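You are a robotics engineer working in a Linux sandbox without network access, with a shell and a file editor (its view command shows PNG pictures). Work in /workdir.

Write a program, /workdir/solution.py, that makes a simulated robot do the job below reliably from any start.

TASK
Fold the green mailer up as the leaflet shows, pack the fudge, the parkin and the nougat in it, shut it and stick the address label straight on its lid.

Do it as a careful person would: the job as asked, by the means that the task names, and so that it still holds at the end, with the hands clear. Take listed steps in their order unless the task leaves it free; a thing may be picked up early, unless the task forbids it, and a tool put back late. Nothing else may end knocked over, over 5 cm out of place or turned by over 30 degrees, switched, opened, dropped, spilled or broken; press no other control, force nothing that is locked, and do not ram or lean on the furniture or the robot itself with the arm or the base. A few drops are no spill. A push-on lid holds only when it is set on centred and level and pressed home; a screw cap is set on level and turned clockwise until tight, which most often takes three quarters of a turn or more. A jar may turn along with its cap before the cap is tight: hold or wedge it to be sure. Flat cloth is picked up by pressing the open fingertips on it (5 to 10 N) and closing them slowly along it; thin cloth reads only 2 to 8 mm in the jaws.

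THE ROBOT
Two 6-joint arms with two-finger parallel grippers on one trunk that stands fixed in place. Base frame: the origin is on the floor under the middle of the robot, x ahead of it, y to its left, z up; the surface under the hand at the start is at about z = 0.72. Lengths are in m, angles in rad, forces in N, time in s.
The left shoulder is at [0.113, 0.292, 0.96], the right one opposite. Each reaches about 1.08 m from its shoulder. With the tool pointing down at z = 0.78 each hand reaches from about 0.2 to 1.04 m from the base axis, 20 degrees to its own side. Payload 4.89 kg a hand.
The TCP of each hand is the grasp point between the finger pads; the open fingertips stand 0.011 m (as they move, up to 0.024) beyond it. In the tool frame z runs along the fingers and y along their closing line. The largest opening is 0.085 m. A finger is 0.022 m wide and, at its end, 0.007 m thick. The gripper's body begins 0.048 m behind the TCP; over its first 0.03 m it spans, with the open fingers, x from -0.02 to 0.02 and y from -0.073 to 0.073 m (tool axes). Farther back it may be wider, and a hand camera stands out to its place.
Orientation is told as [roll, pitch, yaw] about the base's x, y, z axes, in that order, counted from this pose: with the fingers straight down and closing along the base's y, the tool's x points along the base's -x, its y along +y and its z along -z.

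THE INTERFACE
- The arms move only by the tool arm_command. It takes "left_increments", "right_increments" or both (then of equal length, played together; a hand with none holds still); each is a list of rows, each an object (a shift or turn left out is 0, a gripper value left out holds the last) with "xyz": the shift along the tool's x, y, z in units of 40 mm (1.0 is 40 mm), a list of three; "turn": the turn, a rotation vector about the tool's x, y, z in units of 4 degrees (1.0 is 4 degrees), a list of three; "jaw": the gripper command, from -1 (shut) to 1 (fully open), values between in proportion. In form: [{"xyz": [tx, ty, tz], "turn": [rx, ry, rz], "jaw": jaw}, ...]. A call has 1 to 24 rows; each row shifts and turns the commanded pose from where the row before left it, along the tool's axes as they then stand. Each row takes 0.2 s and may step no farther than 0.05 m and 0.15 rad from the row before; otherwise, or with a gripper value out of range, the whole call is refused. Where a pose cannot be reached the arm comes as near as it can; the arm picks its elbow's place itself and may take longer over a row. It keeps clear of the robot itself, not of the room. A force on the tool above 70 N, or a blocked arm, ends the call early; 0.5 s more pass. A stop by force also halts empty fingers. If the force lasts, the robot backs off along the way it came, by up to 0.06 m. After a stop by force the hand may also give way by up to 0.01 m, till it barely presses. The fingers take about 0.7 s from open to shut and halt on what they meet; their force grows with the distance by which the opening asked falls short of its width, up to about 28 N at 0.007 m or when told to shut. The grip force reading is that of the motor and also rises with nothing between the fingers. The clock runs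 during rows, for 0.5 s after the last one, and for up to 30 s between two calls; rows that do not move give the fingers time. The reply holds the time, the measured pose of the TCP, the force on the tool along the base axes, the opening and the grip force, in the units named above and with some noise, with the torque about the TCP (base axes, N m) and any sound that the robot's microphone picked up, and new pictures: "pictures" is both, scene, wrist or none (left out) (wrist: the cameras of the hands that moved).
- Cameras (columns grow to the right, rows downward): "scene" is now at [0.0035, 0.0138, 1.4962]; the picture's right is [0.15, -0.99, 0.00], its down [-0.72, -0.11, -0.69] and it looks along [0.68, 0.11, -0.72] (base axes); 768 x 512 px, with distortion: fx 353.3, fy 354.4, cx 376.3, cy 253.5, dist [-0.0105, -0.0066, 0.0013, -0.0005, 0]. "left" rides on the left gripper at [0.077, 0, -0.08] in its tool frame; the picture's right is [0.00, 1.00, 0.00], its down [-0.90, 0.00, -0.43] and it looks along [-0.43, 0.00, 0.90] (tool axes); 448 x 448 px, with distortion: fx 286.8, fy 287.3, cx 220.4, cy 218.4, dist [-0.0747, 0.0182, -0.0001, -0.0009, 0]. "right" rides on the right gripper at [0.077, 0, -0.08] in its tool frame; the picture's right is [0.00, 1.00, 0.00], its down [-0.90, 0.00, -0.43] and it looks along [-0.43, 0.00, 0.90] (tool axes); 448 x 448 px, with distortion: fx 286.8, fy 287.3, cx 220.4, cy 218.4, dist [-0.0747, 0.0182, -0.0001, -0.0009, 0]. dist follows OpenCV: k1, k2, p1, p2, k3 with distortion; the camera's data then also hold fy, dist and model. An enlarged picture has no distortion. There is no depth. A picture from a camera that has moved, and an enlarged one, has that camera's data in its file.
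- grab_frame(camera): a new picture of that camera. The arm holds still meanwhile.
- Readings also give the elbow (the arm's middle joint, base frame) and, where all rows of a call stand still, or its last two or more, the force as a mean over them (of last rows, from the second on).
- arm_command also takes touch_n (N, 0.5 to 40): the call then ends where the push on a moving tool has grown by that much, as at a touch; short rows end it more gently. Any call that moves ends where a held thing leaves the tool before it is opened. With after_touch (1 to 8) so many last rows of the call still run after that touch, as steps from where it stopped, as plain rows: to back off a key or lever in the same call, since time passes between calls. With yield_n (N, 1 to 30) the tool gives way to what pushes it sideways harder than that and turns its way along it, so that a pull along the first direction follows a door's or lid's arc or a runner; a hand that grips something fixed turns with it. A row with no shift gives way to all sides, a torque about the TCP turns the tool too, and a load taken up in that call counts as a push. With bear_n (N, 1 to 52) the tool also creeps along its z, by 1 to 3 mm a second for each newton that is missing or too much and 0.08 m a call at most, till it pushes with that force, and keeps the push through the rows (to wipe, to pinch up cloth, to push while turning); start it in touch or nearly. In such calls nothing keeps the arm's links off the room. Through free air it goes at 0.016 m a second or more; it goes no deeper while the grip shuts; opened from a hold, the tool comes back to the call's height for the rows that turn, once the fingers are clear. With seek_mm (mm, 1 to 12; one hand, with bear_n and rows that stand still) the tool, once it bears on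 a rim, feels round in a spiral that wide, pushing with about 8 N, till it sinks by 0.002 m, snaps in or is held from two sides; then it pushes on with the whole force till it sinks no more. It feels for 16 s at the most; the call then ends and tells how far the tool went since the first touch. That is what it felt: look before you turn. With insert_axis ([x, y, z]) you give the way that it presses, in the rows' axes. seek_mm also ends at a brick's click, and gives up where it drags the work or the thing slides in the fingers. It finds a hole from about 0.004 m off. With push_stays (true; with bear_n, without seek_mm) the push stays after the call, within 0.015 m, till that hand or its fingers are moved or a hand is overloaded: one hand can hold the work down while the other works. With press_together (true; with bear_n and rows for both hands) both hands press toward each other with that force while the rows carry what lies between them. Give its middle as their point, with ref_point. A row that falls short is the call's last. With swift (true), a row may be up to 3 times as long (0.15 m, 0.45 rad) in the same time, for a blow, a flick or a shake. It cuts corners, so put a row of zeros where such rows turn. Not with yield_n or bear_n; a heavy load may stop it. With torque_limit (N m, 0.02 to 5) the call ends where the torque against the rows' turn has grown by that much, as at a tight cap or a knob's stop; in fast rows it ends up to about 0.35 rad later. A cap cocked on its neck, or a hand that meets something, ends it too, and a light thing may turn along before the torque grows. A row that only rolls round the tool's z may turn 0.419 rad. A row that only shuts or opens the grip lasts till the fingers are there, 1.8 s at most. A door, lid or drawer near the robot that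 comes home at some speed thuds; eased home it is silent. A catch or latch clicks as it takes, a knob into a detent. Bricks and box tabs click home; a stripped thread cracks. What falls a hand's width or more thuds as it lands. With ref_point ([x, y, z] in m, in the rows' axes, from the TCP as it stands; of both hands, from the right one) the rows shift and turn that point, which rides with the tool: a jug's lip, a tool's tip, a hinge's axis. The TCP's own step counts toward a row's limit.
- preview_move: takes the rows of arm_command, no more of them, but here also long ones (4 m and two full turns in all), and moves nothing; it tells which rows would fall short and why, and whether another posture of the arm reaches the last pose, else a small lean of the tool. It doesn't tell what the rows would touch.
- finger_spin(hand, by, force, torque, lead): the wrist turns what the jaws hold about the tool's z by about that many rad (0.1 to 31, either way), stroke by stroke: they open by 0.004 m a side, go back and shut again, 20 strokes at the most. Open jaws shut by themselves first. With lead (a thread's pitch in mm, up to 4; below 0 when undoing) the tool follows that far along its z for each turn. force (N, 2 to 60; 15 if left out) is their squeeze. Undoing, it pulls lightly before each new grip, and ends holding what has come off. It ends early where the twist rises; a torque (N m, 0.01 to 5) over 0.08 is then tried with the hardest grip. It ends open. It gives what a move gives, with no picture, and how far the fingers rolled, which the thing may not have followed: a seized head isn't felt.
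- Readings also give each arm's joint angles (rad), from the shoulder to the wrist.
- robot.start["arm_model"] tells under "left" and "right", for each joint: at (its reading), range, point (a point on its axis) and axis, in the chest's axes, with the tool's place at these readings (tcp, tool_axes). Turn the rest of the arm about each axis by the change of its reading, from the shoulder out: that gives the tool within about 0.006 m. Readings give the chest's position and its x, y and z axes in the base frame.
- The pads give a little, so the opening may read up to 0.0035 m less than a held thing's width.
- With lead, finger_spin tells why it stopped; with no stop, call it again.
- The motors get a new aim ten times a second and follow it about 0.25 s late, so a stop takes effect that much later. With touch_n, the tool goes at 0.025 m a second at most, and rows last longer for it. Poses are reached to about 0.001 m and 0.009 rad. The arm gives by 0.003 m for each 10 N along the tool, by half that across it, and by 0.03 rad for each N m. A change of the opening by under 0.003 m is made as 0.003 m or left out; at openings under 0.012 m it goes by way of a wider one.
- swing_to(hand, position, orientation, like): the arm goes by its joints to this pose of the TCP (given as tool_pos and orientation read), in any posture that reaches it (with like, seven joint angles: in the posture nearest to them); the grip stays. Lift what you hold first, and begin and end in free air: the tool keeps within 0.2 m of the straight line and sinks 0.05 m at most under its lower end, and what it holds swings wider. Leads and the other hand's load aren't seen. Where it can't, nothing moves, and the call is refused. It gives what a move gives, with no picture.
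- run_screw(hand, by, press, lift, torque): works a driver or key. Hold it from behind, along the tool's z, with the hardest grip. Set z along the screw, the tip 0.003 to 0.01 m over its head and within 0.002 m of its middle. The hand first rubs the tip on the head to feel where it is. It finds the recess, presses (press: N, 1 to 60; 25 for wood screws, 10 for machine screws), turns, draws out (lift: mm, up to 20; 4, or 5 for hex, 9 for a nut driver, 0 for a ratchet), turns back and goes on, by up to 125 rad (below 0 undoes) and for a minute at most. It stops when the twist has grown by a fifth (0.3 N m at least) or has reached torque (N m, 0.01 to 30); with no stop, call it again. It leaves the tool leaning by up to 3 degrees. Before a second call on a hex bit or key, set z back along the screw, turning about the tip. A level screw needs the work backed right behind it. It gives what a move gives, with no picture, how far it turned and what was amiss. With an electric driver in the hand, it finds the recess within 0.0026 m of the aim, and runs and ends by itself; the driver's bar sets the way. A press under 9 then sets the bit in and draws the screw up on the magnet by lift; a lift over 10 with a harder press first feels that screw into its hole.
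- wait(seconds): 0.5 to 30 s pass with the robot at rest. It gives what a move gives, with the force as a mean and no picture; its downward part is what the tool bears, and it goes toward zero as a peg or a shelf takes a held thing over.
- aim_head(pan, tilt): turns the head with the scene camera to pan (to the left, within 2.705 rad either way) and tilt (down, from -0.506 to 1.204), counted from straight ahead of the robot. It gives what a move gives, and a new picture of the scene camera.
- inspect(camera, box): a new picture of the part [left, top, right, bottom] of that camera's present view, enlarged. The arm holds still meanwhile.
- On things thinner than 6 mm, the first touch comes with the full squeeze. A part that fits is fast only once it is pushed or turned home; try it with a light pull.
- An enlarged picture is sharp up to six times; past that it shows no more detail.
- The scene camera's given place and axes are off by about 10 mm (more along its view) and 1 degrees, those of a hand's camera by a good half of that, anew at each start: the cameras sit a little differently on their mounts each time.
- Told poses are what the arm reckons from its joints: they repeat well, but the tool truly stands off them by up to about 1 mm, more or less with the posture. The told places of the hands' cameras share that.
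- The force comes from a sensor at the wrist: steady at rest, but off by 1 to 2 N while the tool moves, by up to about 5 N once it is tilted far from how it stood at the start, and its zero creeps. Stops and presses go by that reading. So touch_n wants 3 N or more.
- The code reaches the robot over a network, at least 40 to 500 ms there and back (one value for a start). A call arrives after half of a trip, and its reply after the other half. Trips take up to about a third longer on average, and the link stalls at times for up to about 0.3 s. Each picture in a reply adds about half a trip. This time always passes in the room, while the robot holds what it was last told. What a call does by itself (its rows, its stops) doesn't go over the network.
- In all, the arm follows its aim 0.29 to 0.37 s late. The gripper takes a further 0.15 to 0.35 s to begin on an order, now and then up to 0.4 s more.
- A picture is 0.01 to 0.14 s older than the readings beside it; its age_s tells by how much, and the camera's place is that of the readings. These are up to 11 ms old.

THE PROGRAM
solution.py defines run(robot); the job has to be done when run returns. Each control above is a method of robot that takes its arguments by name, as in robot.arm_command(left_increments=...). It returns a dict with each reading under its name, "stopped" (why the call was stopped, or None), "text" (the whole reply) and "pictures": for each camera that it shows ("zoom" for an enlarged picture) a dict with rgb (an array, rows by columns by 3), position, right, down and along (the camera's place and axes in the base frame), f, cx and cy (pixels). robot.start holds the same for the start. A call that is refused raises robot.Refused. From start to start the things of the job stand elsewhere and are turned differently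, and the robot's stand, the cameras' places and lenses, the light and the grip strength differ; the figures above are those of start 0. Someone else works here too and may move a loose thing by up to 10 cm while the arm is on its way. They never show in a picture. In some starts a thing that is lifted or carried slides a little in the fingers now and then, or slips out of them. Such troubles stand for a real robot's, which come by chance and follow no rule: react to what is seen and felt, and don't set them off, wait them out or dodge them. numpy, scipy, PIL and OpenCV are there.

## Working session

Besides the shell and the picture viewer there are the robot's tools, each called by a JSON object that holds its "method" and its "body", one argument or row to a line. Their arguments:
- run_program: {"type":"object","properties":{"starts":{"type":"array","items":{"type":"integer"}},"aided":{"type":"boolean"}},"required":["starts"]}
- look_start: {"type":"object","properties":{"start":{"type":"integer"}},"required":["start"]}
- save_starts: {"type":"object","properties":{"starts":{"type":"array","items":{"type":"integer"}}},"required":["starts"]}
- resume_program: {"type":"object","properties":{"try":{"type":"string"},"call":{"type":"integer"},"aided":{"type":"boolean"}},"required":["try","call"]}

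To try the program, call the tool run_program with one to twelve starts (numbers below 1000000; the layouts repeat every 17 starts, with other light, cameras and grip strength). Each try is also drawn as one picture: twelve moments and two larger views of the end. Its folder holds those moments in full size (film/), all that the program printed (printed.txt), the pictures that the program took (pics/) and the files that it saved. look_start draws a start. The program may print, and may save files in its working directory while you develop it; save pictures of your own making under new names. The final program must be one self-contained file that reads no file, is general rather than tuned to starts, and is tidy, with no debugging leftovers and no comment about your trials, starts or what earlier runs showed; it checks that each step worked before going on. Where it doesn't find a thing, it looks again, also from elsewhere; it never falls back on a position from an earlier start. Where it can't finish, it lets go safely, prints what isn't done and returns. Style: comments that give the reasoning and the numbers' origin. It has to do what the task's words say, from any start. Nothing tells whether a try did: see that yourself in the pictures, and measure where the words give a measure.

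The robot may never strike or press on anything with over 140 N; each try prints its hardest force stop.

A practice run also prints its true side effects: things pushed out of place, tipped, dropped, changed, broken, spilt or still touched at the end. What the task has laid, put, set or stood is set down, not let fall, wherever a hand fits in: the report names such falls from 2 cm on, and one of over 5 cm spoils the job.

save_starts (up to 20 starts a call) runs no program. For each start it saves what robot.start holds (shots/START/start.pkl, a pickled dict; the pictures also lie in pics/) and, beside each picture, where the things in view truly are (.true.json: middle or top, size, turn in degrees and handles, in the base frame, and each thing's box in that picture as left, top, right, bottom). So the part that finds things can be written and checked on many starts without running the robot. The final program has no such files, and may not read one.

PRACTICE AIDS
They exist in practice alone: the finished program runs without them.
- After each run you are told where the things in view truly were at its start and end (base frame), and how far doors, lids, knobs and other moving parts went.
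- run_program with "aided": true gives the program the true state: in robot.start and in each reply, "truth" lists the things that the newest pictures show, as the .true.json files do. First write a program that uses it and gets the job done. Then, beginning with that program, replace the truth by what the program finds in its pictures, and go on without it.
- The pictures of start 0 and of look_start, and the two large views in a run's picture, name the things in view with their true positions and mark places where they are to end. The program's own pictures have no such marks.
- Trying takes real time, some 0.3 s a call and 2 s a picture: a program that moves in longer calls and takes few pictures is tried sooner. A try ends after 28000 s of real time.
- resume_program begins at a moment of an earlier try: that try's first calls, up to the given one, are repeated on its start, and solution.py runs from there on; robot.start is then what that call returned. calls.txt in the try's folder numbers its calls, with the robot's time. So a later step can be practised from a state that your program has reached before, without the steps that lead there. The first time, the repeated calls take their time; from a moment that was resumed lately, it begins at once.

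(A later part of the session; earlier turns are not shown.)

```bash
cd /workdir; cat src/fold.py src/lid.py
```

```text
# ---------------------------------------------------------------------------
# Folding the tray
# ---------------------------------------------------------------------------

PRY = 56.                   # opening of the jaws that raise a flap
# A crease sets slowly: held for 8 s, it springs back to 0.6 of its bend.  Front and
# back wall can be bent until their ears meet the side flaps, and then rest at 80 degrees.
DWELL = 8.
WALL_BEND, EAR_BEND, WING_BEND, TUCK_BEND = 143., 148., 165., 85.


class Flap:
    """All that hangs on one crease of the base, taken as one stiff panel."""

    def __init__(self, box, facing, distance, length, mirror=1):
        self.heading, self.mirror = box.yaw + facing, mirror
        self.out, self.along = level(self.heading), level(self.heading + 90 * mirror)
        self.crease = box.origin + distance * self.out + CARD / 2 * UP
        self.length = length
        self.pried = min(22., length / 6)    # how high its edge is lifted by friction

    def point(self, radius, angle, along):
        """A point on its outer face when it is raised by angle."""
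        ray, normal = (cos(a) * self.out + sin(a) * UP for a in (angle, angle - 90))
        return self.crease + along * self.along + radius * ray + CARD / 2 * normal

    def pusher(self, point, yaw, lean=0.):
        """Fingers side by side along the crease, leaning outward, with the middle
        of their tips' inner edge at point."""
        return tip_pose(point, yaw, PRY, lean, self.heading, corner=-self.out)

    def prier(self, point, yaw, finger, skew, roll):
        """Open fingers with the outer corner of one (+1 or -1 along the crease) at
        point; skew turns finger +1 ahead of the other, and roll raises it."""
        return tip_pose(point, yaw + skew * self.mirror, PRY, roll, self.heading - 90 * self.mirror,
                        corner=finger * self.along - self.out)

    def sweep(self, along, yaw, angles, lean):
        """Poses that push it through these angles.  While it is flatter than the
        fingers, its free edge rides on their side, held by friction and so by a
        squeeze along the card, until the push is steeper than the friction angle
        of 30 degrees.  Later the tips push on its face, and low down, where they
        bend no other crease."""
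        poses = []
        for angle in angles:
            tilt = min(lean, angle / 3)
            depth = np.interp(angle, (10, 50), (self.pried - 2, 12))
            squeeze = np.interp(self.length * sin(angle), (30, 70), (2, 0.5))
            if angle < 90 - tilt:
                point = self.point(self.length - squeeze, angle, along) - depth * (sin(tilt) * self.out + cos(tilt) * UP)
            else:
                radius = self.length - squeeze - depth
                point = self.point(np.interp(angle, (100, 130), (radius, min(radius, 95))), angle, along)
            poses.append(self.pusher(point, yaw, tilt))
        return poses

    def bend(self, along, yaw, angles, lean):
        radius = min(self.length - 12.5, 95)
        return [self.pusher(self.point(radius, angle, along), yaw, lean) for angle in angles]


def front_flap(box, mirror):
    return Flap(box, -90, HALF_DEPTH, 72.6, mirror)


def back_flap(box):
    return Flap(box, 90, HALF_DEPTH, 264.)


def side_flap(box, side):
    return Flap(box, 90 - 90 * side, HALF_LENGTH, 152., side)


def plan_front(box):
    """Of the ways to pin the base and raise the front wall, that which leaves most
    room between the arms: (room, hand, mirror, yaw, the other hand's pose).  The
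    finger that pries keeps clear of the thumb notch, and the pin is in line with it."""
    plans = []
    for hand, mirror, flip, spin, away in product(HANDS, (-1, 1), (0, 180), (0, 90, 180, 270), (45, 90, 135)):
        other, flap, spot = OTHER[hand], front_flap(box, mirror), box.at(22 * mirror, 28, CARD)
        pin = tip_pose(spot, wrist_yaw(other, spot, box.yaw + spin), 0, 15, box.yaw + away)
        yaw = wrist_yaw(hand, box.origin, flap.heading + flip)
        poses = [flap.prier(flap.point(flap.length + 12, 0, 25), yaw, 1, 6, roll) for roll in (0, 10)]
        gap = min(arm_gap(**{hand: pose, other: pin}) for pose in poses + flap.sweep(-10, yaw, (20, 70, 110, WALL_BEND), 15))
        if reaches(other, pin.shifted(60 * UP)) and reaches(hand, poses[0].shifted(60 * UP)):
            plans.append((gap, hand, mirror, yaw, pin))
    return max(plans, key=lambda plan: plan[0], default=(-1e3,))


def plan_drag(box, ways, along=0.):
    """The first of these ways that a hand can follow with the front wall in its grip,
    this far along it and below the thumb notch: (way, hand, poses), or None."""
    for way in ways:
        middle = way[len(way) // 2]
        for hand, flip in product(sorted(HANDS, key=lambda hand: SIDE[hand] * middle.origin[1]), (0, 180)):
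            offset = wrist_yaw(hand, middle.origin, middle.yaw + flip) - middle.yaw
            poses = [tip_pose(at.at(along, -HALF_DEPTH, 32), at.yaw + offset) for at in (box, *way)]
            if all(abs(pose.yaw - wrist_middle(hand, pose.tcp)) < 160 and reaches(hand, pose.shifted(50 * UP)) for pose in poses):
                return way, hand, poses
    return None


class Folder(Bench):
    def pry(self, hand, flap, along, yaw, squeeze):
        """Get a finger below the edge of a flap that lies flat, and return the flap's
        angle then.  No fingertip fits under the card, so one finger is pressed against
        the edge and lifts it by friction while the other stays down on the table,
        ready to take over."""
        arms, half, lift = self.arms, PRY / 2 + FINGER, flap.pried
        corner = flap.point(flap.length + 9, 0, along + half)
        start = flap.prier(corner, yaw, 1, 6, 0)
        arms.travel({hand: start.shifted(25 * UP)}, CLEAR)
        if not arms.feel(hand, -31 * UP) or arms.measured(hand).tip[2] > TABLE + 6:
            raise Missed('the fingers did not find the table')
        floor = arms.measured(hand).tip[2]
        arms.go(hand, arms.aim[hand].shifted(3 * UP), arms.aim[hand].at_height(floor + 0.1))
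        free = arms.force(hand)
        while (arms.force(hand) - free) @ flap.out < 3:     # a touch that builds up no force was a rub on the table
            beyond = (arms.aim[hand].tcp - start.tcp) @ flap.out + 20
            if beyond < 1 or not arms.feel(hand, -beyond * flap.out, 4, 1):
                raise Missed("the fingers did not find the card's edge")
            edge = corner + arms.aim[hand].tcp - start.tcp
            arms.go(hand, arms.aim[hand].shifted(-squeeze * flap.out))
        flap.crease = flap.crease + ((edge - corner) @ flap.out + 9) * flap.out

        def held(height):
            return edge + height * UP - (squeeze + height ** 2 / (2 * flap.length)) * flap.out
        roll = np.degrees(np.arcsin((lift - 1) / (2 * half)))
        low = held(lift) - 2 * half * cos(roll) * flap.along - (lift - 1) * UP
        arms.go(hand, *[flap.prier(held(t * lift), yaw, 1, 6, t * roll) for t in steps(0, 1, 2.5 / lift)[1:]])
        arms.go(hand, flap.prier(held(lift), yaw, 1, 0, roll), flap.prier(low, yaw, -1, -6, roll), swing=3)
        return np.degrees(np.arcsin((lift + 8) / flap.length))

    def take_up(self, hand, flap, angle, along, yaw, lean, squeeze=3.):
        """Get the fingers behind a flap that rests at this angle, and return its angle then."""
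        if flap.length * sin(angle) < flap.pried + 8:
            angle = self.pry(hand, flap, along, yaw, squeeze)
            self.arms.go(hand, *flap.sweep(along, yaw, [angle], lean), swing=3)
        else:
            pose, = flap.sweep(along, yaw, [angle], lean)
            self.arms.travel({hand: pose.shifted(30 * flap.out)}, max(CLEAR, pose.tip[2] + 40))
            self.arms.go(hand, pose, step=10)
        return angle

    def set_wall(self, hand, flap, angle, along, yaw, lean):
        """Bend a wall well past upright, let its crease set, and ease it back."""
        self.arms.go(hand, *flap.sweep(along, yaw, steps(angle, WALL_BEND, 3 if flap.length > 100 else 6), lean))
        self.arms.call('wait', seconds=DWELL)
        back = flap.bend(along, yaw, steps(WALL_BEND, 70, 10), lean)
        self.arms.go(hand, *back, back[-1].shifted(lean * 2 * flap.out))

    def raise_front(self):
        gap, *plan = plan_front(self.box)
        if gap < 10:
            raise Missed('the front wall is out of reach')
        hand, mirror, yaw, pin = plan
        self.pin(OTHER[hand], pin, 45)      # the card slides unless the pin's friction outdoes the squeeze
        flap = front_flap(self.box, mirror)
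        angle = self.take_up(hand, flap, self.folds.get('front', 0), -10, yaw, 15, squeeze=4)
        self.set_wall(hand, flap, angle, -10, yaw, 15)
        self.arms.let_up(OTHER[hand])

    def drag(self, plan):
        """Take the mailer by its front wall and slide it along a planned way."""
        if plan is None:
            raise Failed('no hand can slide the mailer to a free place')
        arms, (_, hand, poses) = self.arms, plan
        self.onto_mailer(hand, poses[0].jaws(60))
        arms.jaws(hand, 0)
        stopped = arms.opening(hand) < 1 or arms.go(hand, *poses[1:], step=20, swing=4)
        arms.jaws(hand, 60)
        turned = arms.aim[hand].yaw - poses[0].yaw
        offset = turn(turned * UP) @ (self.box.origin - poses[0].tcp)
        self.box = Frame(vec(*(arms.aim[hand].tcp + offset)[:2], TABLE), wrap(self.box.yaw + turned))
        if stopped:
            raise Missed('the front wall slipped from the fingers')

    def raise_back(self):
        """The back wall is raised by the far edge of the tuck.  The lid comes down over
        the base when it is bent, so the pin stands on the left flap."""
        spot = self.box.at(-158, -22, CARD)
        self.pin('left', tip_pose(spot, wrist_yaw('left', spot, self.box.yaw), 0, 35, self.box.yaw + 180, -UP), 30)
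        flap, yaw = back_flap(self.box), self.box.yaw + 270
        angle = self.take_up('right', flap, self.folds.get('back', 0), 10, yaw, 30)
        self.set_wall('right', flap, angle, 10, yaw, 30)
        self.arms.go('right', tip_pose(self.box.at(320, 170, 130), 90))     # round the lid's wing
        self.arms.let_up('left')

    def face(self, name, folds, x, y):
        """Where a spot of the blank lies on a panel's outer face, and the face's normal."""
        point, beyond = self.box.to_world(placed(name, folds, np.array([(x, y, -CARD / 2), (x, y, -CARD / 2 - 1)])))
        return point, beyond - point

    def against(self, name, angle, spot, lean, toward):
        """Shut fingers with their tips against the outer face of a panel that is folded by
        angle, at this spot of the blank; they lean toward a heading in the mailer's frame."""
        point, normal = self.face(name, {**self.folds, name: angle}, *spot)
        pose = tip_pose(point, self.box.yaw - SQUARE, 0, lean, self.box.yaw + toward)
        return pose.shifted(abs(normal @ pose.axes[:, :2]) @ (11, FINGER) * normal)

    def pin_base(self, hand):
        side = SIDE[hand]
        spot = self.box.at(45 * side, -2, CARD)
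        self.pin(hand, tip_pose(spot, self.box.yaw + 90 + 90 * side, 0, 8, self.box.yaw + 90 - 90 * side), 25)

    def fold_ears(self, hand):
        """Turn in the ears on this hand's side.  At the back the fingers lean far out
        at first, to pass under the lid's wing."""
        arms, side = self.arms, SIDE[hand]
        self.pin_base(OTHER[hand])
        for wall, end in (('front', -1), ('back', 1)):
            name = f'{hand} {wall} ear'

            def pose(angle):
                lean, swung = (np.interp(angle, (0, 45, 90, 150), knots) for knots in ((57, 55, 38, 20), (-20, 0, 20, 25)))
                if wall == 'front':
                    lean, swung = 15, -40 + angle / 2.5
                return self.against(name, angle, (144 * side, 88 * end), lean, 90 - side * (90 + end * swung))
            if self.folds.get(name, 0) < 72:
                start = pose(0).shifted(self.box.way(0, 14 * end))
                arms.travel({hand: start.shifted(self.box.way(60 * side, 0, 45))}, TABLE + 100)
                arms.go(hand, start, *map(pose, steps(0, EAR_BEND, 8)))
                arms.call('wait', seconds=DWELL)
                arms.go(hand, *map(pose, steps(EAR_BEND, 70, 15)), pose(70).shifted(self.box.way(90 * side, 0, 70)))
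        arms.let_up(OTHER[hand])

    def rolled(self, side, angle, radius):
        """A point on an inner wall that is rolled in by angle while the outer wall
        stands upright.  Of the two creases at the top the outer one gives first."""
        hand, top = HANDS[side > 0], min(90, 0.7 * angle)
        folds = {hand + ' outer': 90, hand + ' top': top, hand + ' inner': angle - top}
        return self.face(hand + ' inner', folds, side * (183 + radius), -20)[0]

    def straddle(self, side, angle, gap=0.5):
        """Jaws across a side wall: one fingertip on the inner wall, which is rolled
        in by angle, the other outside the outer wall.  An open finger curls up when
        it is pushed end on, so the hand leans to take the push on its pad."""
        out = self.box.way(side, 0)
        lean = np.interp(angle, (90, 120, 150), (25, 18, 0))
        inner = self.rolled(side, angle, 63)
        opening = (HALF_LENGTH + CARD / 2 + gap - (inner - self.box.origin) @ out) / cos(lean)
        middle = inner + opening / 2 * (cos(lean) * out - sin(lean) * UP)
        return tip_pose(middle, self.box.yaw + 90, opening, lean, heading(out))

    def draw_walls_up(self, hand):
        """Hold the front and the back wall upright with one hand: its open fingers
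        press on the tops of two ears and drag them toward each other."""
        arms, side = self.arms, SIDE[hand]

        def pose(z, opening):
            return tip_pose(self.box.at(102 * side, -1, z), self.box.yaw + 90 + 90 * side, opening)
        arms.travel({hand: pose(86, OPEN)}, CLEAR)
        if not arms.feel(hand, -16 * UP):
            raise Missed('the ears were not under the hand')
        top = arms.measured(hand).tip[2] - TABLE
        arms.go(hand, *[pose(top - 3 + t * (68 - top), OPEN - 33 * t) for t in np.linspace(0, 1, 9)])
        arms.hold_down(hand, 14)

    def fold_side(self, hand):
        """Raise a side wall, roll its inner half in over the ears, and push its tabs
        into the slots.  The roll jams on the ears unless front and back wall stand
        upright; for the first side the other hand has to hold them so."""
        arms, side, other = self.arms, SIDE[hand], OTHER[hand]
        first = other not in self.locked
        self.pin_base(other)
        flap, yaw = side_flap(self.box, side), self.box.yaw + 90 + 90 * side
        angle = self.take_up(hand, flap, self.folds.get(hand + ' outer', 0), -20, yaw, 15)
        self.box = Frame(self.box.origin + flap.crease - side_flap(self.box, side).crease, self.box.yaw)
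        if first:       # crease it and lay it back, so that it does not push the unpinned mailer away
            arms.go(hand, *flap.sweep(-20, yaw, [*steps(angle, 55, 4), *steps(55, 27, 5)], 15))
            arms.let_up(other)
            self.draw_walls_up(other)
        arms.go(hand, *flap.sweep(-20, yaw, steps(30 if first else angle, 88, 4), 15))
        arms.go(hand, *[flap.pusher(self.rolled(side, a, 60), yaw, 15 - a / 4) for a in steps(0, 60, 8)])
        # A quarter turn about the finger that lies on the card brings the jaws across the wall.
        arms.go(hand, *[tip_pose(self.rolled(side, 60 + spin / 7.5, 62)
                                 + (11 * cos(spin) + (PRY / 2 + spin / 6.4 + FINGER) * sin(spin)) * flap.out,
                                 yaw - side * spin, PRY + spin / 3.2) for spin in steps(0, 90, 7.5)[1:]])
        arms.go(hand, self.straddle(side, 84, 5), step=5, swing=4)
        if first:
            arms.insist(other, arms.aim[other].at_height(TABLE + 72))
        roll = [self.straddle(side, a, np.interp(a, (100, 145), (3, 0.5))) for a in (100, 115, 130, 145, 160, 170)]
        for pose in roll:
            arms.insist(hand, pose, step=4, swing=3)
        self.push_tabs(hand)
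        for pose in roll[::-1]:
            arms.insist(hand, pose, step=10)
        arms.let_up(other)

    def push_tabs(self, hand):
        """Squeeze the rolled wall, which brings its tabs over the slots, and push it down.
        The pads begin to slide at about 30 N, with the arm 12 mm behind its aim; each
        stroke takes the tabs a little deeper, until both click."""
        arms, side = self.arms, SIDE[hand]
        home = self.straddle(side, 180).jaws(0).shifted(self.box.way(-0.7 * side, 0, 2))
        arms.sounds.clear()
        for _ in range(2 * ATTEMPTS):
            arms.insist(hand, home, step=2)
            if not 7 < arms.opening(hand) < 13:     # three layers of card
                return
            for depth in (10, 14, 17, 20):
                clicked = len(arms.sounds) >= 2
                arms.insist(hand, home.shifted(-depth * UP), step=2)
                if clicked:
                    break
            arms.insist(hand, replace(arms.aim[hand], tcp=arms.measured(hand).tcp), step=5)
            arms.insist(hand, arms.aim[hand].jaws(20))
            if len(arms.sounds) >= 2:
                self.locked.add(hand)
                self.folds.update({'front': 89.5, 'back': 89.5, hand + ' front ear': 90, hand + ' back ear': 90,
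                                   hand + ' outer': 90, hand + ' top': 82, hand + ' inner': 98})
                return
            arms.insist(hand, home.jaws(20))

    # -- the lid ------------------------------------------------------------

    def pin_wall(self, hand):
        side = SIDE[hand]
        spot = self.box.at(109 * side, -25, 76)
        self.pin(hand, tip_pose(spot, self.box.yaw + 90 + 90 * side, 0, 18, self.box.yaw + 90 - 90 * side), 18)

    def fold_wing(self, hand):
        arms, side = self.arms, SIDE[hand]

        def pose(angle):
            lean, swung = (np.interp(angle, (0, 45, 90, 170), knots) for knots in ((55, 55, 45, 40), (-25, 5, 30, 60)))
            return self.against(hand + ' wing', angle, (136 * side, 178), lean, 90 - side * (90 + swung))
        self.pin_wall(OTHER[hand])
        start = pose(0).shifted(self.box.way(0, 16))
        arms.travel({hand: start.shifted(self.box.way(80 * side, 0, 20))}, CLEAR)
        arms.go(hand, start, *map(pose, steps(0, WING_BEND, 8)))
        arms.call('wait', seconds=DWELL)
        arms.go(hand, *map(pose, steps(WING_BEND, 75, 15)), pose(75).shifted(self.box.way(90 * side, -30, 30)))
        arms.let_up(OTHER[hand])

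    def crease_tuck(self):
        """Take the tuck from beyond its free edge and bend it toward the front."""
        arms, now = self.arms, self.folds.get('tuck', 0)

        def grip(tuck, opening=0.):
            point = self.box.to_world(placed('tuck', {**self.folds, 'tuck': tuck}, vec(30, 302, 0)))
            lean = self.folds['back'] + self.folds['lid'] + tuck - 90
            return tip_pose(point, self.box.yaw + 180, 0, lean, self.box.yaw - 90).jaws(opening)

        def beyond(pose):
            return pose.shifted(-60 * pose.axes[:, 2])
        self.pin_wall('left')
        arms.travel({'right': beyond(grip(now, OPEN))}, TABLE + 300)
        arms.go('right', grip(now, OPEN))
        arms.jaws('right', 0)
        arms.go('right', *map(grip, steps(now, TUCK_BEND, 5)))
        arms.call('wait', seconds=5)
        arms.go('right', *map(grip, steps(TUCK_BEND, 50, 5)))
        arms.jaws('right', 50)
        arms.go('right', beyond(arms.aim['right']))
        arms.let_up('left')

    def astride(self, lid, tuck, gap=0.):
        """Open fingers astride the tuck's crease, one tip on the lid, one on the tuck."""
        folds = {**self.folds, 'lid': lid, 'tuck': tuck}
        rear, rear_normal = self.face('lid', folds, 30, 232)
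        front, front_normal = self.face('tuck', folds, 30, 301)
        span = rear + gap * rear_normal - front - gap * front_normal
        lean = np.degrees(np.arcsin(span[2] / np.linalg.norm(span)))
        return tip_pose(front + gap * front_normal + span / 2, self.box.yaw + 180, np.linalg.norm(span), lean, self.box.yaw - 90)

    def on_lid(self, lid, lean, opening):
        """The rear fingertip's inner edge on the lid."""
        point, _ = self.face('lid', {**self.folds, 'lid': lid}, 30, 232)
        across = cos(lean) * self.box.way(0, -1) - sin(lean) * UP
        return tip_pose(point + opening / 2 * across, self.box.yaw + 180, opening, lean, self.box.yaw - 90)

    def shut_lid(self):
        """One finger brings the lid down while the other curls the tuck in, until its edge
        is behind the front wall.  Then the first finger alone presses the lid home."""
        arms = self.arms
        self.pin_wall('left')
        start = self.astride(self.folds['lid'] + 4, self.folds['tuck'], 6)
        arms.travel({'right': start.shifted(-40 * start.axes[:, 2] + 15 * UP)}, TABLE + 300)
        arms.go('right', start)
        for lid, tuck in ((5, 50), (12, 65), (20, 80), (30, 95), (40, 106), (50, 106), (58, 106), (64, 106), (70, 104)):
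            if lid > self.folds['lid']:
                arms.insist('right', self.astride(lid, tuck), step=5, swing=3)
        for lid, lean, opening in ((70, 35, 56), (72, 15, 56), (75, -5, 56), (78, -15, 50), (80, -15, 0), (84, -8, 0), (92, 0, 0)):
            arms.insist('right', self.on_lid(lid, lean, opening), step=4, swing=4)
        arms.call('wait', seconds=DWELL)
        arms.go('right', arms.aim['right'].at_height(CLEAR), step=10)
        arms.let_up('left')
        self.see_lid()

    def see_lid(self):
        """From the head, a lid that stands ajar has the outline of a shut one.  So a hand
        looks from the side, with its camera 200 mm over the table and nearly level."""
        self.park()
        self.arms.travel({'left': tip_pose(self.box.at(-200, 0, 210), self.box.yaw, OPEN, 55, self.box.yaw + 180)}, TABLE + 210)
        covered = coverage(self.eyes.grab('left'))
        states = [{**self.folds, 'lid': lid, 'tuck': tuck} for lid in range(90, -1, -3) for tuck in range(90, 29, -6)]
        self.folds = max(states, key=partial(covered, self.box))
```

```bash
cd /workdir; cat src/pack.py src/main.py
```

```text
# ---------------------------------------------------------------------------
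# The sweets and the label, and the job as a whole
# ---------------------------------------------------------------------------

# Sweets are carried just over the others, and lifted over the wall only at the last.
LOW, OVER_WALL = TABLE + 30, TABLE + 90
LANE = 265.                 # this far left of the mailer's middle, gripper and camera pass the lid's wing
LID_TOP = 75.
LABEL_SHIFT = 18.           # the leaflet shows the label this far right of the lid's middle
# The label is pinched at a corner, where it peels off most easily.  The hand comes in
# 32 degrees from level; any flatter, and the forearm would meet the table.
LABEL_DIP = 32.


def sweet_grip(sweet, name, yaw):
    """The left hand's grip: tips 3 mm up, and 12 mm off the middle toward the camera,
    so that the gripper's body stays clear of the open lid."""
    return tip_pose(sweet.origin + 3 * UP - 12 * level(yaw), yaw, SWEETS[name][1])


def label_grip(label, flip, back=15., opening=0.):
    """The right hand's grip on the label's near right corner, or drawn back from it."""
    tip = label.at(36, -15.3 - back * cos(LABEL_DIP), back * sin(LABEL_DIP))
    return tip_pose(tip, label.yaw + flip, 0, 90 - LABEL_DIP, label.yaw - 90).jaws(opening)


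class Job(Folder):
    def __init__(self, robot):
        super().__init__(robot)
        self.goal = None        # where the mailer is folded
        self.packed = []

    # -- the sweets ---------------------------------------------------------

    def find_sweet(self, name):
        """Each patch of its colour is looked at enlarged, and else by the left hand from above."""
        for view in self.overviews():
            guesses = patches(view, wrapper_mask(view, name), TABLE + SWEET_HEIGHT / 2)
            closer = chain((self.eyes.zoom(guess[None], 90) for guess in guesses),
                           (self.look_down('left', guess) for guess in guesses))
            for guess, close in zip([*guesses, *guesses], closer):
                sweet = find_sweet(close, name, self.floor_at(guess))
                if sweet:
                    return sweet
        raise Failed(f'the {name} is not to be seen')

    def floor_at(self, point):
        """The height of what a sweet lies on at this point."""
        x, y, _ = abs(self.box.to_local(point))
        if x < 35 and y < 45:
            return TABLE + CARD + SWEET_HEIGHT * len(self.packed)
        return TABLE + CARD * (x < HALF_LENGTH and y < HALF_DEPTH)

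    def can_grip(self, name, sweet):
        grip = sweet_grip(sweet, name, wrist_yaw('left', sweet.origin, sweet.yaw, 180)).jaws(SWEETS[name][1] + 18)
        return min(clearance('left', grip.shifted(z * UP), self.box, self.folds) for z in (0, 60, 120)) > 0

    def draw_out(self, name, sweet):
        """Slide a sweet that can't be gripped where it lies toward the free table left of the mailer."""
        self.park()
        room = Room(self.eyes.grab('scene'), self.box, [sweet])
        by = room.free_shift(sweet_points(sweet, name), self.goal.at(-380, 100) - sweet.origin, room.to_anything)
        self.slide('left', sweet.origin + SWEET_HEIGHT * UP, by, 8)

    def pick(self, name, sweet):
        """Grip a sweet across its width and lift it a little."""
        arms, width = self.arms, SWEETS[name][1]
        for _ in range(ATTEMPTS):
            if not self.can_grip(name, sweet):
                self.draw_out(name, sweet)
                raise Missed('it had to be drawn out')
            yaw = wrist_yaw('left', sweet.origin, sweet.yaw, 180)
            arms.travel({'left': sweet_grip(sweet, name, yaw).jaws(OPEN).at_height(CLEAR)}, CLEAR)
            before, sweet = sweet, find_sweet(self.eyes.grab('left'), name, sweet.origin[2])
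            if sweet is None:
                raise Missed('it is no longer there')
            if np.linalg.norm(sweet.origin - before.origin) < 15:
                break
        grip = sweet_grip(sweet, name, yaw + wrap(sweet.yaw - yaw, 180))
        arms.go('left', grip.jaws(width + 18).shifted(40 * UP))
        self.come_down('left', grip.jaws(width + 18))
        arms.jaws('left', width - 5)
        if abs(arms.opening('left') - width + 1) > 3 or arms.go('left', arms.aim['left'].shifted(12 * UP), step=10):
            arms.jaws('left', width + 18)
            raise Missed('the grip did not take')

    def carry(self, name, *poses):
        arms, width = self.arms, SWEETS[name][1]
        if arms.go('left', *[pose.jaws(width - 5) for pose in poses], step=25, swing=6) or arms.opening('left') < width - 4:
            raise Missed('it slipped from the fingers')

    def set_down(self, name, pose, *by_way_of):
        self.carry(name, *by_way_of, pose.shifted(8 * UP))
        self.arms.feel('left', -11 * UP, 3, 1)
        self.arms.jaws('left', SWEETS[name][1] + 12)
        self.arms.go('left', self.arms.aim['left'].shifted(30 * UP))

    def move_aside(self, name, sweet, way):
        """Lay a sweet on a free spot of the table, left of the goal and off the blank's way."""
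        self.park()
        room = Room(self.eyes.grab('scene'), self.box, [sweet])
        spots = self.goal.to_world(list(product(range(-330, -700, -20), range(-80, 320, 20), [0])))
        free = np.minimum(room.at(spots, room.to_anything), room.at(spots, room.to_blank([self.goal, *way])) - 15)
        spot = spots[np.argmax(np.minimum(free, 90) - np.linalg.norm(spots - sweet.origin, axis=1) / 20 - 99 * (spots[:, 0] > 830))]
        self.pick(name, sweet)
        put = sweet_grip(Frame(spot, 0), name, wrist_yaw('left', spot, self.arms.aim['left'].yaw, 180))
        self.carry(name, self.arms.aim['left'].at_height(LOW), put.at_height(LOW))
        self.set_down(name, put)

    def lay_ready(self, name):
        """Make sure that a sweet lies where the hands that fold pass it, and where the lid
        will neither hide it nor bar the way to it."""
        for _ in range(ATTEMPTS + 2):
            sweet = self.find_sweet(name)
            x, y, _ = self.goal.to_local(sweet_points(sweet, name)).T
            if self.goal.to_local(sweet.origin)[0] < -LANE and ((x < -300) | (y > 110)).all():
                return
            try:
                self.move_aside(name, sweet, [])
            except Missed:
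                self.withdraw()
        raise Failed(f'the {name} is in the way')

    def pack(self, name):
        """The sweets are stacked in the middle, where neither the wings nor the tuck meet them."""
        arms = self.arms
        for _ in range(ATTEMPTS + 2):
            try:
                self.put_back()
                self.pick(name, self.find_sweet(name))
                if abs(self.box.to_local(arms.aim['left'].tip)[0]) > HALF_LENGTH:
                    self.bring_beside(name)
                place = Frame(self.box.at(0, 4, CARD + SWEET_HEIGHT * len(self.packed)), self.box.yaw + 90)
                put = sweet_grip(place, name, place.yaw)
                put = put.shifted(-self.slid(name) * level(place.yaw))
                self.set_down(name, put, arms.aim['left'].at_height(OVER_WALL), put.at_height(OVER_WALL))
                arms.go('left', put.at_height(OVER_WALL).jaws(OPEN), put.at_height(CLEAR).shifted(self.box.way(0, -14)).jaws(OPEN))
                sweet = find_sweet(self.eyes.grab('left'), name, place.origin[2])
                arms.go('left', arms.aim['left'].shifted(self.box.way(-LANE, -20)))
                if sweet and (abs(place.to_local(sweet.origin)[:2]) < (9, 15)).all() and abs(wrap(sweet.yaw - place.yaw, 180)) < 10:
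                    self.packed.append(name)
                    return
            except Missed:
                self.withdraw()
                self.see()
        raise Failed(f'the {name} is not in the mailer')

    def bring_beside(self, name):
        """Carry the sweet round the lid's wing to the left wall, and see that the mailer is still there."""
        low = self.arms.aim['left'].at_height(LOW)
        x, y, _ = self.box.to_local(low.tip)
        self.carry(name, low, low.shifted(self.box.way(min(0, -LANE - x), 0)), tip_pose(self.box.at(-LANE, 10, LOW - TABLE), self.box.yaw + 90))
        try:
            self.check()
        except Missed:
            self.set_down(name, self.arms.aim['left'].at_height(TABLE + 3))
            raise
        self.carry(name, tip_pose(self.box.at(-200, -8, LOW - TABLE), self.box.yaw + 90))

    def slid(self, name):
        """How far the sweet has slid lengthwise between the fingers."""
        pose = self.arms.aim['left']
        held = find_sweet(self.eyes.grab('left'), name, pose.tip[2] - 3)
        return np.clip((held.origin - pose.tip) @ level(pose.yaw) - 12, -20, 20) if held else 0.

    # -- the label ----------------------------------------------------------

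    def find_label(self):
        for view in self.overviews():
            for guess in patches(view, label_mask(view), FEEDER_TOP):
                label = find_label(self.eyes.zoom(guess[None], 90))
                if label:
                    return label
        raise Failed('the label is not to be seen')

    def peel_label(self, place):
        """Take the label off the feeder; returns the grip's flip."""
        arms, label = self.arms, self.find_label()
        flip = next((flip for flip in (180, 0) if reaches('right', *[
            label_grip(at, flip, back).shifted(z * UP) for at in (label, place) for back in (15, 55) for z in (0, 80)])), None)
        if flip is None:
            raise Failed('the label is out of reach')
        for _ in range(ATTEMPTS):
            arms.travel({'right': label_grip(label, flip, 70, OPEN).shifted(70 * UP)}, TABLE + 200)
            before, label = label, find_label(self.eyes.grab('right'))
            if label is None:
                raise Missed('it is no longer there')
            if gap_between(label, before) < 15:
                break
        arms.go('right', label_grip(label, flip, 55, 50))
        arms.settle('right')
        self.come_down('right', label_grip(label, flip, 15, 50))
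        arms.jaws('right', 0)
        grip = arms.aim['right']
        if arms.opening('right') > 0.2:
            arms.insist('right', grip.shifted(14 * UP))     # one quick lift frees it
            if arms.force('right')[2] > -6:
                arms.insist('right', grip.shifted(80 * UP), step=20)
                return flip
            arms.insist('right', grip)
        arms.jaws('right', 50)
        arms.go('right', label_grip(label, flip, 70, 50))
        raise Missed('it did not come off')

    def lay_label(self, place, flip):
        """The label sticks where it first lies flat, so it is lowered just once.  Until
        then only its far edge slides on the lid, and it can be put straight."""
        arms = self.arms
        arms.insist('right', label_grip(place, flip).shifted(80 * UP), step=20, swing=4)
        arms.settle('right')
        arms.insist('right', label_grip(place, flip).shifted(20 * UP), step=5)
        self.eyes.zoom(place.origin[None], 110)
        arms.insist('right', label_grip(place, flip), step=5)
        arms.travel({'left': tip_pose(place.at(-8, 18, 25), place.yaw, 0, 20, place.yaw + 180)}, CLEAR)
        arms.go('left', arms.aim['left'].shifted(-15 * UP))
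        arms.press('left', 6)
        arms.jaws('right', 12)
        arms.insist('right', label_grip(place, flip, 55, 12), step=5)
        arms.let_up('left')
        self.park('right')
        for x, y in product((-33, 0, 33), (31, 0, -31)):
            arms.go('left', tip_pose(place.at(x, y, 6), place.yaw + 90))
            arms.feel('left', -14 * UP, 6)
            arms.go('left', arms.aim['left'].at_height(place.origin[2] + 8))

    def stick_label(self):
        for _ in range(ATTEMPTS):
            place = Frame(self.box.at(LABEL_SHIFT, 0, LID_TOP), self.box.yaw)
            try:
                flip = self.peel_label(place)
                break
            except Missed:
                self.withdraw()
                self.see()
        else:
            raise Failed('the label does not come off the feeder')
        self.lay_label(place, flip)
        view = self.see()
        label = find_label(view, place.origin[2])
        if label is None or gap_between(label, place) > 12:
            raise Failed('the label is not straight on the lid')

    # -- the job ------------------------------------------------------------

    def workplace(self):
        """Where the mailer is folded: square in front of the robot, or as far left as it
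        takes to give the right hand room beside the feeder.  It is then turned so that
        the right hand still reaches the tuck, and set so that the table is under its flaps."""
        room = Room(self.eyes.grab('scene'), self.box)
        beside = np.array(list(product(range(100, 320, 10), range(-100, 200, 10), [0])))
        goals = [Frame(vec(max(480, room.front + 80 + 0.8 * y), y, TABLE), SQUARE - y / 6) for y in range(0, 151, 10)]
        return max(goals, key=lambda goal: min(room.at(goal.to_world(beside), room.to_things).min(), 20))

    def make_room(self):
        """Clear the workplace and the way to it of sweets, and bring the front wall within
        reach.  Returns the plan for sliding the mailer there."""
        for _ in range(3 * ATTEMPTS):
            sweets = {name: self.find_sweet(name) for name in SWEETS}
            self.park()
            room = Room(self.eyes.grab('scene'), self.box, sweets.values())
            plan = plan_drag(self.box, room.ways(self.box, self.goal))
            way = [Frame(self.box.at(0, -40), self.box.yaw), *(plan[0] if plan else next(room.ways(self.box, self.goal)))]
            swept = room.to_blank(way)
            hindering = [name for name in SWEETS if room.at(sweet_points(sweets[name], name), swept).min() < 10]
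            try:
                if hindering:
                    self.move_aside(hindering[0], sweets[hindering[0]], way)
                elif 'front' not in self.folds and plan_front(self.box)[0] < 10:
                    middle = self.box.at(*MIDDLE)
                    by = room.free_shift(self.box.to_world(RIM[RIM_CUT]), self.goal.at(*MIDDLE) - middle, room.to_things)
                    self.slide(HANDS[int(middle[1] < 0)], middle + CARD * UP, by, 20)
                else:
                    return plan
            except Missed:
                self.withdraw()
            self.see()
        raise Failed('there is no room to fold the mailer')

    def put_back(self):
        """Slide the mailer back to its place if someone has moved it."""
        if gap_between(self.box, self.goal) > 35:
            self.drag(plan_drag(self.box, [[self.goal]], -60))      # beside the sweets
            self.see()

    def work(self, step, done, trouble, **expected):
        self.achieve(lambda: (self.put_back(), step()), done, trouble, **expected)

    def find_mailer(self):
        self.calibrate()
        self.goal = self.workplace()

    def front_wall(self):
        self.achieve(lambda: (self.make_room(), self.raise_front()), lambda: self.folds['front'] > 72,
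                     'the front wall does not stay up', front=82)

    def square_up(self):
        self.achieve(lambda: self.drag(self.make_room()), lambda: gap_between(self.box, self.goal) < 15,
                     'the mailer does not follow the hand')
        for name in SWEETS:
            self.lay_ready(name)

    def back_wall(self):
        self.work(self.raise_back, lambda: self.folds['back'] > 68, 'the back wall does not stay up', back=80, lid=0)

    def ears(self, hand):
        ears = {f'{hand} {wall} ear': 85 for wall in ('front', 'back')}
        self.work(partial(self.fold_ears, hand), lambda: min(self.folds[name] for name in ears) > 72,
                  'an ear does not stay in', **ears)

    def side_wall(self, hand):
        self.work(partial(self.fold_side, hand), lambda: hand in self.locked, 'a side wall does not lock')

    def wing(self, hand):
        self.work(partial(self.fold_wing, hand), lambda: self.folds[hand + ' wing'] > 88, 'a wing does not stay in',
                  **{hand + ' wing': 97})

    def tuck(self):
        self.work(self.crease_tuck, lambda: self.folds['tuck'] > 35, 'the tuck does not stay bent', tuck=48)

    def lid(self):
        self.work(self.shut_lid, lambda: self.folds['lid'] > 83, 'the lid does not stay shut')

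    def steps(self):
        return [('finding the mailer', self.find_mailer),
                ('the front wall', self.front_wall),
                ('turning the mailer', self.square_up),
                ('the back wall', self.back_wall),
                *[(f'the {hand} ears', partial(self.ears, hand)) for hand in HANDS],
                *[(f'the {hand} side', partial(self.side_wall, hand)) for hand in HANDS[::-1]],
                *[(f'packing the {name}', partial(self.pack, name)) for name in SWEETS],
                *[(f'the {hand} wing', partial(self.wing, hand)) for hand in HANDS],
                ('the tuck', self.tuck),
                ('shutting the lid', self.lid),
                ('the label', self.stick_label)]


def run(robot):
    job = Job(robot)
    to_do = job.steps()
    try:
        while to_do:
            to_do[0][1]()
            to_do.pop(0)
    except (Failed, robot.Refused) as trouble:
        print(f'Stopped: {trouble}.  Not done: ' + ', '.join(name for name, _ in to_do) + '.')
        job.withdraw()
```

```bash
cd /workdir; cat src/motion.py
```

```text
from dataclasses import dataclass, replace
from functools import partial
from itertools import chain, product

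import cv2
import numpy as np
from scipy import ndimage, optimize
from scipy.spatial.transform import Rotation

# ---------------------------------------------------------------------------
# Small geometry.  Lengths are in mm and angles in degrees throughout; they are
# converted only where the robot is read or commanded.
# ---------------------------------------------------------------------------

HANDS = ('left', 'right')
OTHER = {'left': 'right', 'right': 'left'}
SIDE = {'left': -1, 'right': 1}     # sign of the mailer's x on that hand's side
UP = np.array([0., 0., 1.])
TOOL_DOWN = np.diag([-1., 1., -1.])  # tool axes at orientation [0, 0, 0]
OPEN = 85.                          # widest opening
FINGER = 7.                         # thickness of a fingertip


class Failed(Exception):
    """A step did not work and cannot be put right."""


class Missed(Exception):
    """Something was not where it was thought to be; look and try again."""


def vec(*values):
    return np.array(values, float)


def sin(angle):
    return np.sin(np.radians(angle))


def cos(angle):
    return np.cos(np.radians(angle))


def heading(v):
    return np.degrees(np.arctan2(v[1], v[0]))


def wrap(angle, period=360.):
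    return (angle + period / 2) % period - period / 2


def unit(v):
    return v / np.linalg.norm(v)


def steps(first, last, step=6.):
    return np.linspace(first, last, int(np.ceil(abs(last - first) / step)) + 1)


def turn(rotation_vector):
    return Rotation.from_rotvec(np.radians(rotation_vector)).as_matrix()


def level(angle):
    """Level unit vector with this heading."""
    return vec(cos(angle), sin(angle), 0)


def tip_depth(opening):
    """How far the fingertips stand beyond the TCP: they swing on 57 mm links,
    from 24 mm when shut to 11 mm when open."""
    return 24.2 - 53 * (1 - np.sqrt(1 - (opening / 114.3 - 0.08) ** 2))


@dataclass
class Frame:
    """Where a thing stands: a point and a turn about the vertical."""
    origin: np.ndarray
    yaw: float

    def way(self, x, y, z=0.):
        return turn(self.yaw * UP) @ vec(x, y, z)

    def at(self, x, y, z=0.):
        return self.origin + self.way(x, y, z)

    def to_world(self, points):
        return self.origin + np.asarray(points) @ turn(self.yaw * UP).T

    def to_local(self, points):
        return (np.asarray(points) - self.origin) @ turn(self.yaw * UP)


def gap_between(a, b):
    """How far two frames are apart, with their turn counted at a radius of 150 mm."""
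    return np.linalg.norm(a.origin - b.origin) + 150 * abs(np.radians(wrap(a.yaw - b.yaw)))


@dataclass
class Pose:
    """A hand's pose.  The tool is first turned by yaw about the vertical, then
    leant by the level rotation vector lean.  Yaw is not wrapped, so that moving
    between two poses never takes the way through the wrist's end stop."""
    tcp: np.ndarray
    yaw: float
    lean: np.ndarray
    opening: float

    @property
    def axes(self):
        return turn(self.lean) @ turn(self.yaw * UP) @ TOOL_DOWN

    @property
    def tip(self):
        return self.tcp + self.axes[:, 2] * tip_depth(self.opening)

    def shifted(self, by):
        return replace(self, tcp=self.tcp + by)

    def at_height(self, z):
        return self.shifted((z - self.tip[2]) * UP)

    def jaws(self, opening):
        return replace(self, opening=opening)

    def toward(self, other, part):
        return Pose(self.tcp + part * (other.tcp - self.tcp), self.yaw + part * (other.yaw - self.yaw),
                    self.lean + part * (other.lean - self.lean), other.opening)


def tip_pose(tip, yaw, opening=0., lean=0., toward=0., corner=None):
    """Pose with the fingertips' middle at tip and the wrist leaning toward a
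    heading.  With corner, a direction, it is the tips' foremost edge in that
    direction that lies at tip (a finger is 22 mm wide)."""
    pose = Pose(tip, yaw, lean * level(toward + 90), opening)
    axes = pose.axes
    offset = vec(0, 0, tip_depth(opening))
    if corner is not None:
        along = corner @ axes[:, :2]
        offset[:2] = np.sign(along) * (abs(along) > 0.1) * (11, opening / 2 + FINGER)
    return pose.shifted(-axes @ offset)


# ---------------------------------------------------------------------------
# The arms
# ---------------------------------------------------------------------------

def arm_points(hand, pose):
    """Shoulder, elbow, the three wrist joints and the TCP for this pose in the
    arm's usual posture, or None if it is out of reach.  The link lengths are the
    distances between the joints of the robot's arm model."""
    mirror = vec(1, SIDE[hand], 1)      # work it out for the right arm
    pan_axis = vec(60, -420, 960)
    tcp, x, z = pose.tcp * mirror, pose.axes[:, 0] * mirror, pose.axes[:, 2] * mirror
    wrist3 = tcp - 242 * z
    out = wrist3 - pan_axis
    if np.hypot(*out[:2]) < 200:
        return None
    pan = heading(out) - np.degrees(np.arcsin(134 / np.hypot(*out[:2])))
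    ahead, across = level(pan), level(pan + 90)
    link = unit(np.cross(z, across))
    wrist2 = wrist3 - 100 * link
    wrist1 = wrist2 - 127 * across
    reach = vec((wrist1 - pan_axis) @ ahead, wrist1[2] - pan_axis[2])
    span = np.linalg.norm(reach)
    # 425 + 392 mm is the straight arm; the last joint stops at 175 degrees.
    if not 150 < span < 805 or x @ link > cos(12):
        return None
    rise = heading(reach) + np.degrees(np.arccos((span ** 2 + 425 ** 2 - 392 ** 2) / (850 * span)))
    elbow = pan_axis + 425 * (cos(rise) * ahead + sin(rise) * UP) + 7 * across
    return np.array([pan_axis + 138 * across, elbow, wrist1, wrist2, wrist3, tcp]) * mirror


def reaches(hand, *poses):
    return all(arm_points(hand, pose) is not None for pose in poses)


def arm_balls(hand, pose):
    """Balls (x, y, z, radius) that cover forearm, wrist, gripper and camera."""
    _, elbow, wrist1, wrist2, wrist3, tcp = arm_points(hand, pose)
    x, y, z = pose.axes.T
    half = pose.opening / 2
    links = [(elbow, wrist1, 60), (wrist1, wrist2, 62), (wrist2, wrist3, 62), (wrist3, tcp - 90 * z, 45),
             (tcp - 80 * z + 40 * x, tcp - 80 * z + 77 * x, 20)]
    for s in (-1, 1):
        links += [(pose.tip - 10 * z + s * (half + 3) * y, pose.tip - 40 * z + s * (half + 8) * y, 13),
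                  (pose.tip - 50 * z + s * (half + 15) * y, tcp - 80 * z + s * 50 * y, 20)]
    return np.vstack([np.c_[np.linspace(a, b, 5), np.full(5, r)] for a, b, r in links])


def arm_gap(left, right):
    """Room between the two arms at these poses; negative if one can't be reached."""
    if not (reaches('left', left) and reaches('right', right)):
        return -1e3
    a, b = arm_balls('left', left), arm_balls('right', right)
    return (np.linalg.norm(a[:, None, :3] - b[:, :3], axis=2) - a[:, None, 3] - b[:, 3]).min()


def raised(hand, pose, height):
    """The pose with the fingertips raised to this height, or as far toward it as the arm reaches."""
    options = (pose.at_height(z) for z in np.arange(height, pose.tip[2], -10))
    return next((option for option in options if reaches(hand, option)), pose)


def wrist_middle(hand, point):
    """The yaw at the middle of the wrist's range, for a hand that points down over this point."""
    out = point[:2] * vec(1, SIDE[hand]) - (60, -420)
    return SIDE[hand] * (heading(out) - np.degrees(np.arcsin(134 / max(np.hypot(*out), 200))))


def wrist_yaw(hand, point, yaw, period=360.):
    """Of the yaws equal to this one, that nearest the middle of the wrist's range."""
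    middle = wrist_middle(hand, point)
    return middle + wrap(yaw - middle, period)


class Arms:
    """Turns absolute poses into the robot's incremental rows."""

    def __init__(self, robot):
        self.robot = robot
        self.reading = dict(robot.start)
        self.aim = {hand: self.measured(hand) for hand in HANDS}    # the commanded poses
        self.pressing = set()
        self.sounds = []

    def call(self, name, **arguments):
        reply = getattr(self.robot, name)(**arguments)
        self.reading.update(reply)
        self.sounds += ['click'] * reply['text'].count('click')
        return reply

    def measured(self, hand):
        tcp = 1000 * np.array(self.reading[hand + '_tool_pos'])
        rotation = Rotation.from_euler('xyz', self.reading[hand + '_orientation']).as_matrix()
        back = rotation[:, 2]
        lean = np.degrees(np.arctan2(np.hypot(*back[:2]), back[2])) * level(heading(back) + 90)
        yaw = wrist_yaw(hand, tcp + 242 * back, heading(turn(-lean) @ rotation[:, 0]))
        return Pose(tcp, yaw, lean, float(np.clip(self.opening(hand), 0, OPEN)))

    def opening(self, hand):
        return 1000 * self.reading[hand + '_opening']

    def force(self, hand):
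        return np.array(self.reading[hand + '_wrist_force'])

    def heard(self, sound):
        return sound in self.reading['text']

    def go(self, hand, *poses, **options):
        return self.move({hand: poses}, **options)

    def insist(self, hand, pose, **options):
        """Go on to the pose although card slides between the fingers, which the
        robot takes for a lost grip."""
        for _ in range(5):
            if not self.go(hand, pose, **options) or not self.heard('the held thing left'):
                return

    def move(self, paths, step=45., swing=8., **options):
        """Lead each hand through its poses, in step with the other, in rows of at
        most step mm and swing degrees.  Returns whether the move was stopped."""
        rows = {hand: [self.aim[hand]] for hand in paths}
        for k in range(max(map(len, paths.values()))):
            legs = {hand: (rows[hand][-1], path[min(k, len(path) - 1)]) for hand, path in paths.items()}
            count = max(self._rows_needed(a, b, step, swing) for a, b in legs.values())
            for hand, (a, b) in legs.items():
                rows[hand] += [a.toward(b, (i + 1) / count) for i in range(count)]
        for first in range(0, max(map(len, rows.values())) - 1, 24):
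            part = {hand: poses[first:first + 25] for hand, poses in rows.items()}
            if self._play(part, options):
                return True
        return False

    @staticmethod
    def _rows_needed(a, b, step, swing):
        marks = Rotation.from_matrix([a.toward(b, t).axes for t in np.linspace(0, 1, 9)])
        angle = 8 * np.degrees((marks[:-1].inv() * marks[1:]).magnitude().max())
        return max(1, int(np.ceil(max(np.linalg.norm(b.tcp - a.tcp) / step, angle / swing) - 1e-6)))

    def _play(self, part, options):
        """One arm_command.  The robot keeps a hand's commanded pose from call to
        call, except that a hand without rows settles where it stands and a stop
        leaves the aim as far along the rows as the tool got."""
        increments = {}
        for hand, poses in part.items():
            increments[hand + '_increments'] = [
                {'xyz': ((b.tcp - a.tcp) @ a.axes / 40).tolist(),
                 'turn': (np.degrees(Rotation.from_matrix(a.axes.T @ b.axes).as_rotvec()) / 4).tolist(),
                 **({'jaw': 2 * b.opening / OPEN - 1} if b.opening != a.opening else {})}
                for a, b in zip(poses, poses[1:])]
        stopped = self.call('arm_command', **increments, **options)['stopped']
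        self.pressing -= set(part)
        for hand in HANDS:
            now = self.measured(hand)
            if self.heard(hand + ' hand out of reach'):
                self.aim[hand], stopped = replace(now, opening=part[hand][-1].opening), True
            elif hand in part and self.heard('the commanded pose is now the measured one'):
                self.aim[hand] = now
            elif hand in part:
                self.aim[hand] = self._nearest(part[hand], now.tcp) if stopped else part[hand][-1]
            elif hand not in self.pressing:
                self.aim[hand] = replace(now, opening=self.aim[hand].opening)
        if self.heard('the arm was blocked'):
            raise Failed('an arm was blocked')
        return bool(stopped)

    @staticmethod
    def _nearest(poses, point):
        options = []
        for a, b in zip(poses, poses[1:]):
            line = b.tcp - a.tcp
            options.append(a.toward(b, np.clip((point - a.tcp) @ line / (line @ line + 1e-9), 0, 1)))
        return min(options, key=lambda pose: np.linalg.norm(pose.tcp - point))

    def travel(self, targets, height):
        """Go to these poses by way of a safe height of the fingertips."""
        self.move({hand: (raised(hand, self.aim[hand], height), raised(hand, pose, height), pose)
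                   for hand, pose in targets.items()})

    def feel(self, hand, way, force=3., step=2.):
        """Move by way until something is touched; returns whether it was."""
        return self.go(hand, self.aim[hand].shifted(way), step=step, touch_n=force)

    def jaws(self, hand, opening):
        self.go(hand, self.aim[hand].jaws(opening))

    def press(self, hand, force):
        """Come down on the work and go on pressing while the other hand works.
        The push is built up straight down (the arm gives 1 mm for 2 N), since a
        leaning tool that creeps along its fingers would shove the work aside."""
        if not self.feel(hand, -16 * UP):
            return False
        self.go(hand, self.aim[hand].shifted(-force / 2 * UP))
        self.hold_down(hand, -self.force(hand) @ self.aim[hand].axes[:, 2])
        return True

    def hold_down(self, hand, force):
        self.go(hand, self.aim[hand], bear_n=float(np.clip(force, 1, 50)), push_stays=True)
        self.pressing.add(hand)

    def let_up(self, hand, by=20.):
        """End a press.  The commanded pose lies deep in the work by then; it is
        raised first, and taken from the readings again once the hand is free."""
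        depth = max(0., (self.measured(hand).tcp - self.aim[hand].tcp)[2])
        self.insist(hand, self.aim[hand].shifted((depth + by) * UP))
        self.settle(hand)

    def settle(self, hand):
        """Take the commanded pose of a free hand from the readings: increments add up small errors."""
        now, aim = self.measured(hand), self.aim[hand]
        self.aim[hand] = replace(now, yaw=aim.yaw + wrap(now.yaw - aim.yaw), opening=aim.opening)
```

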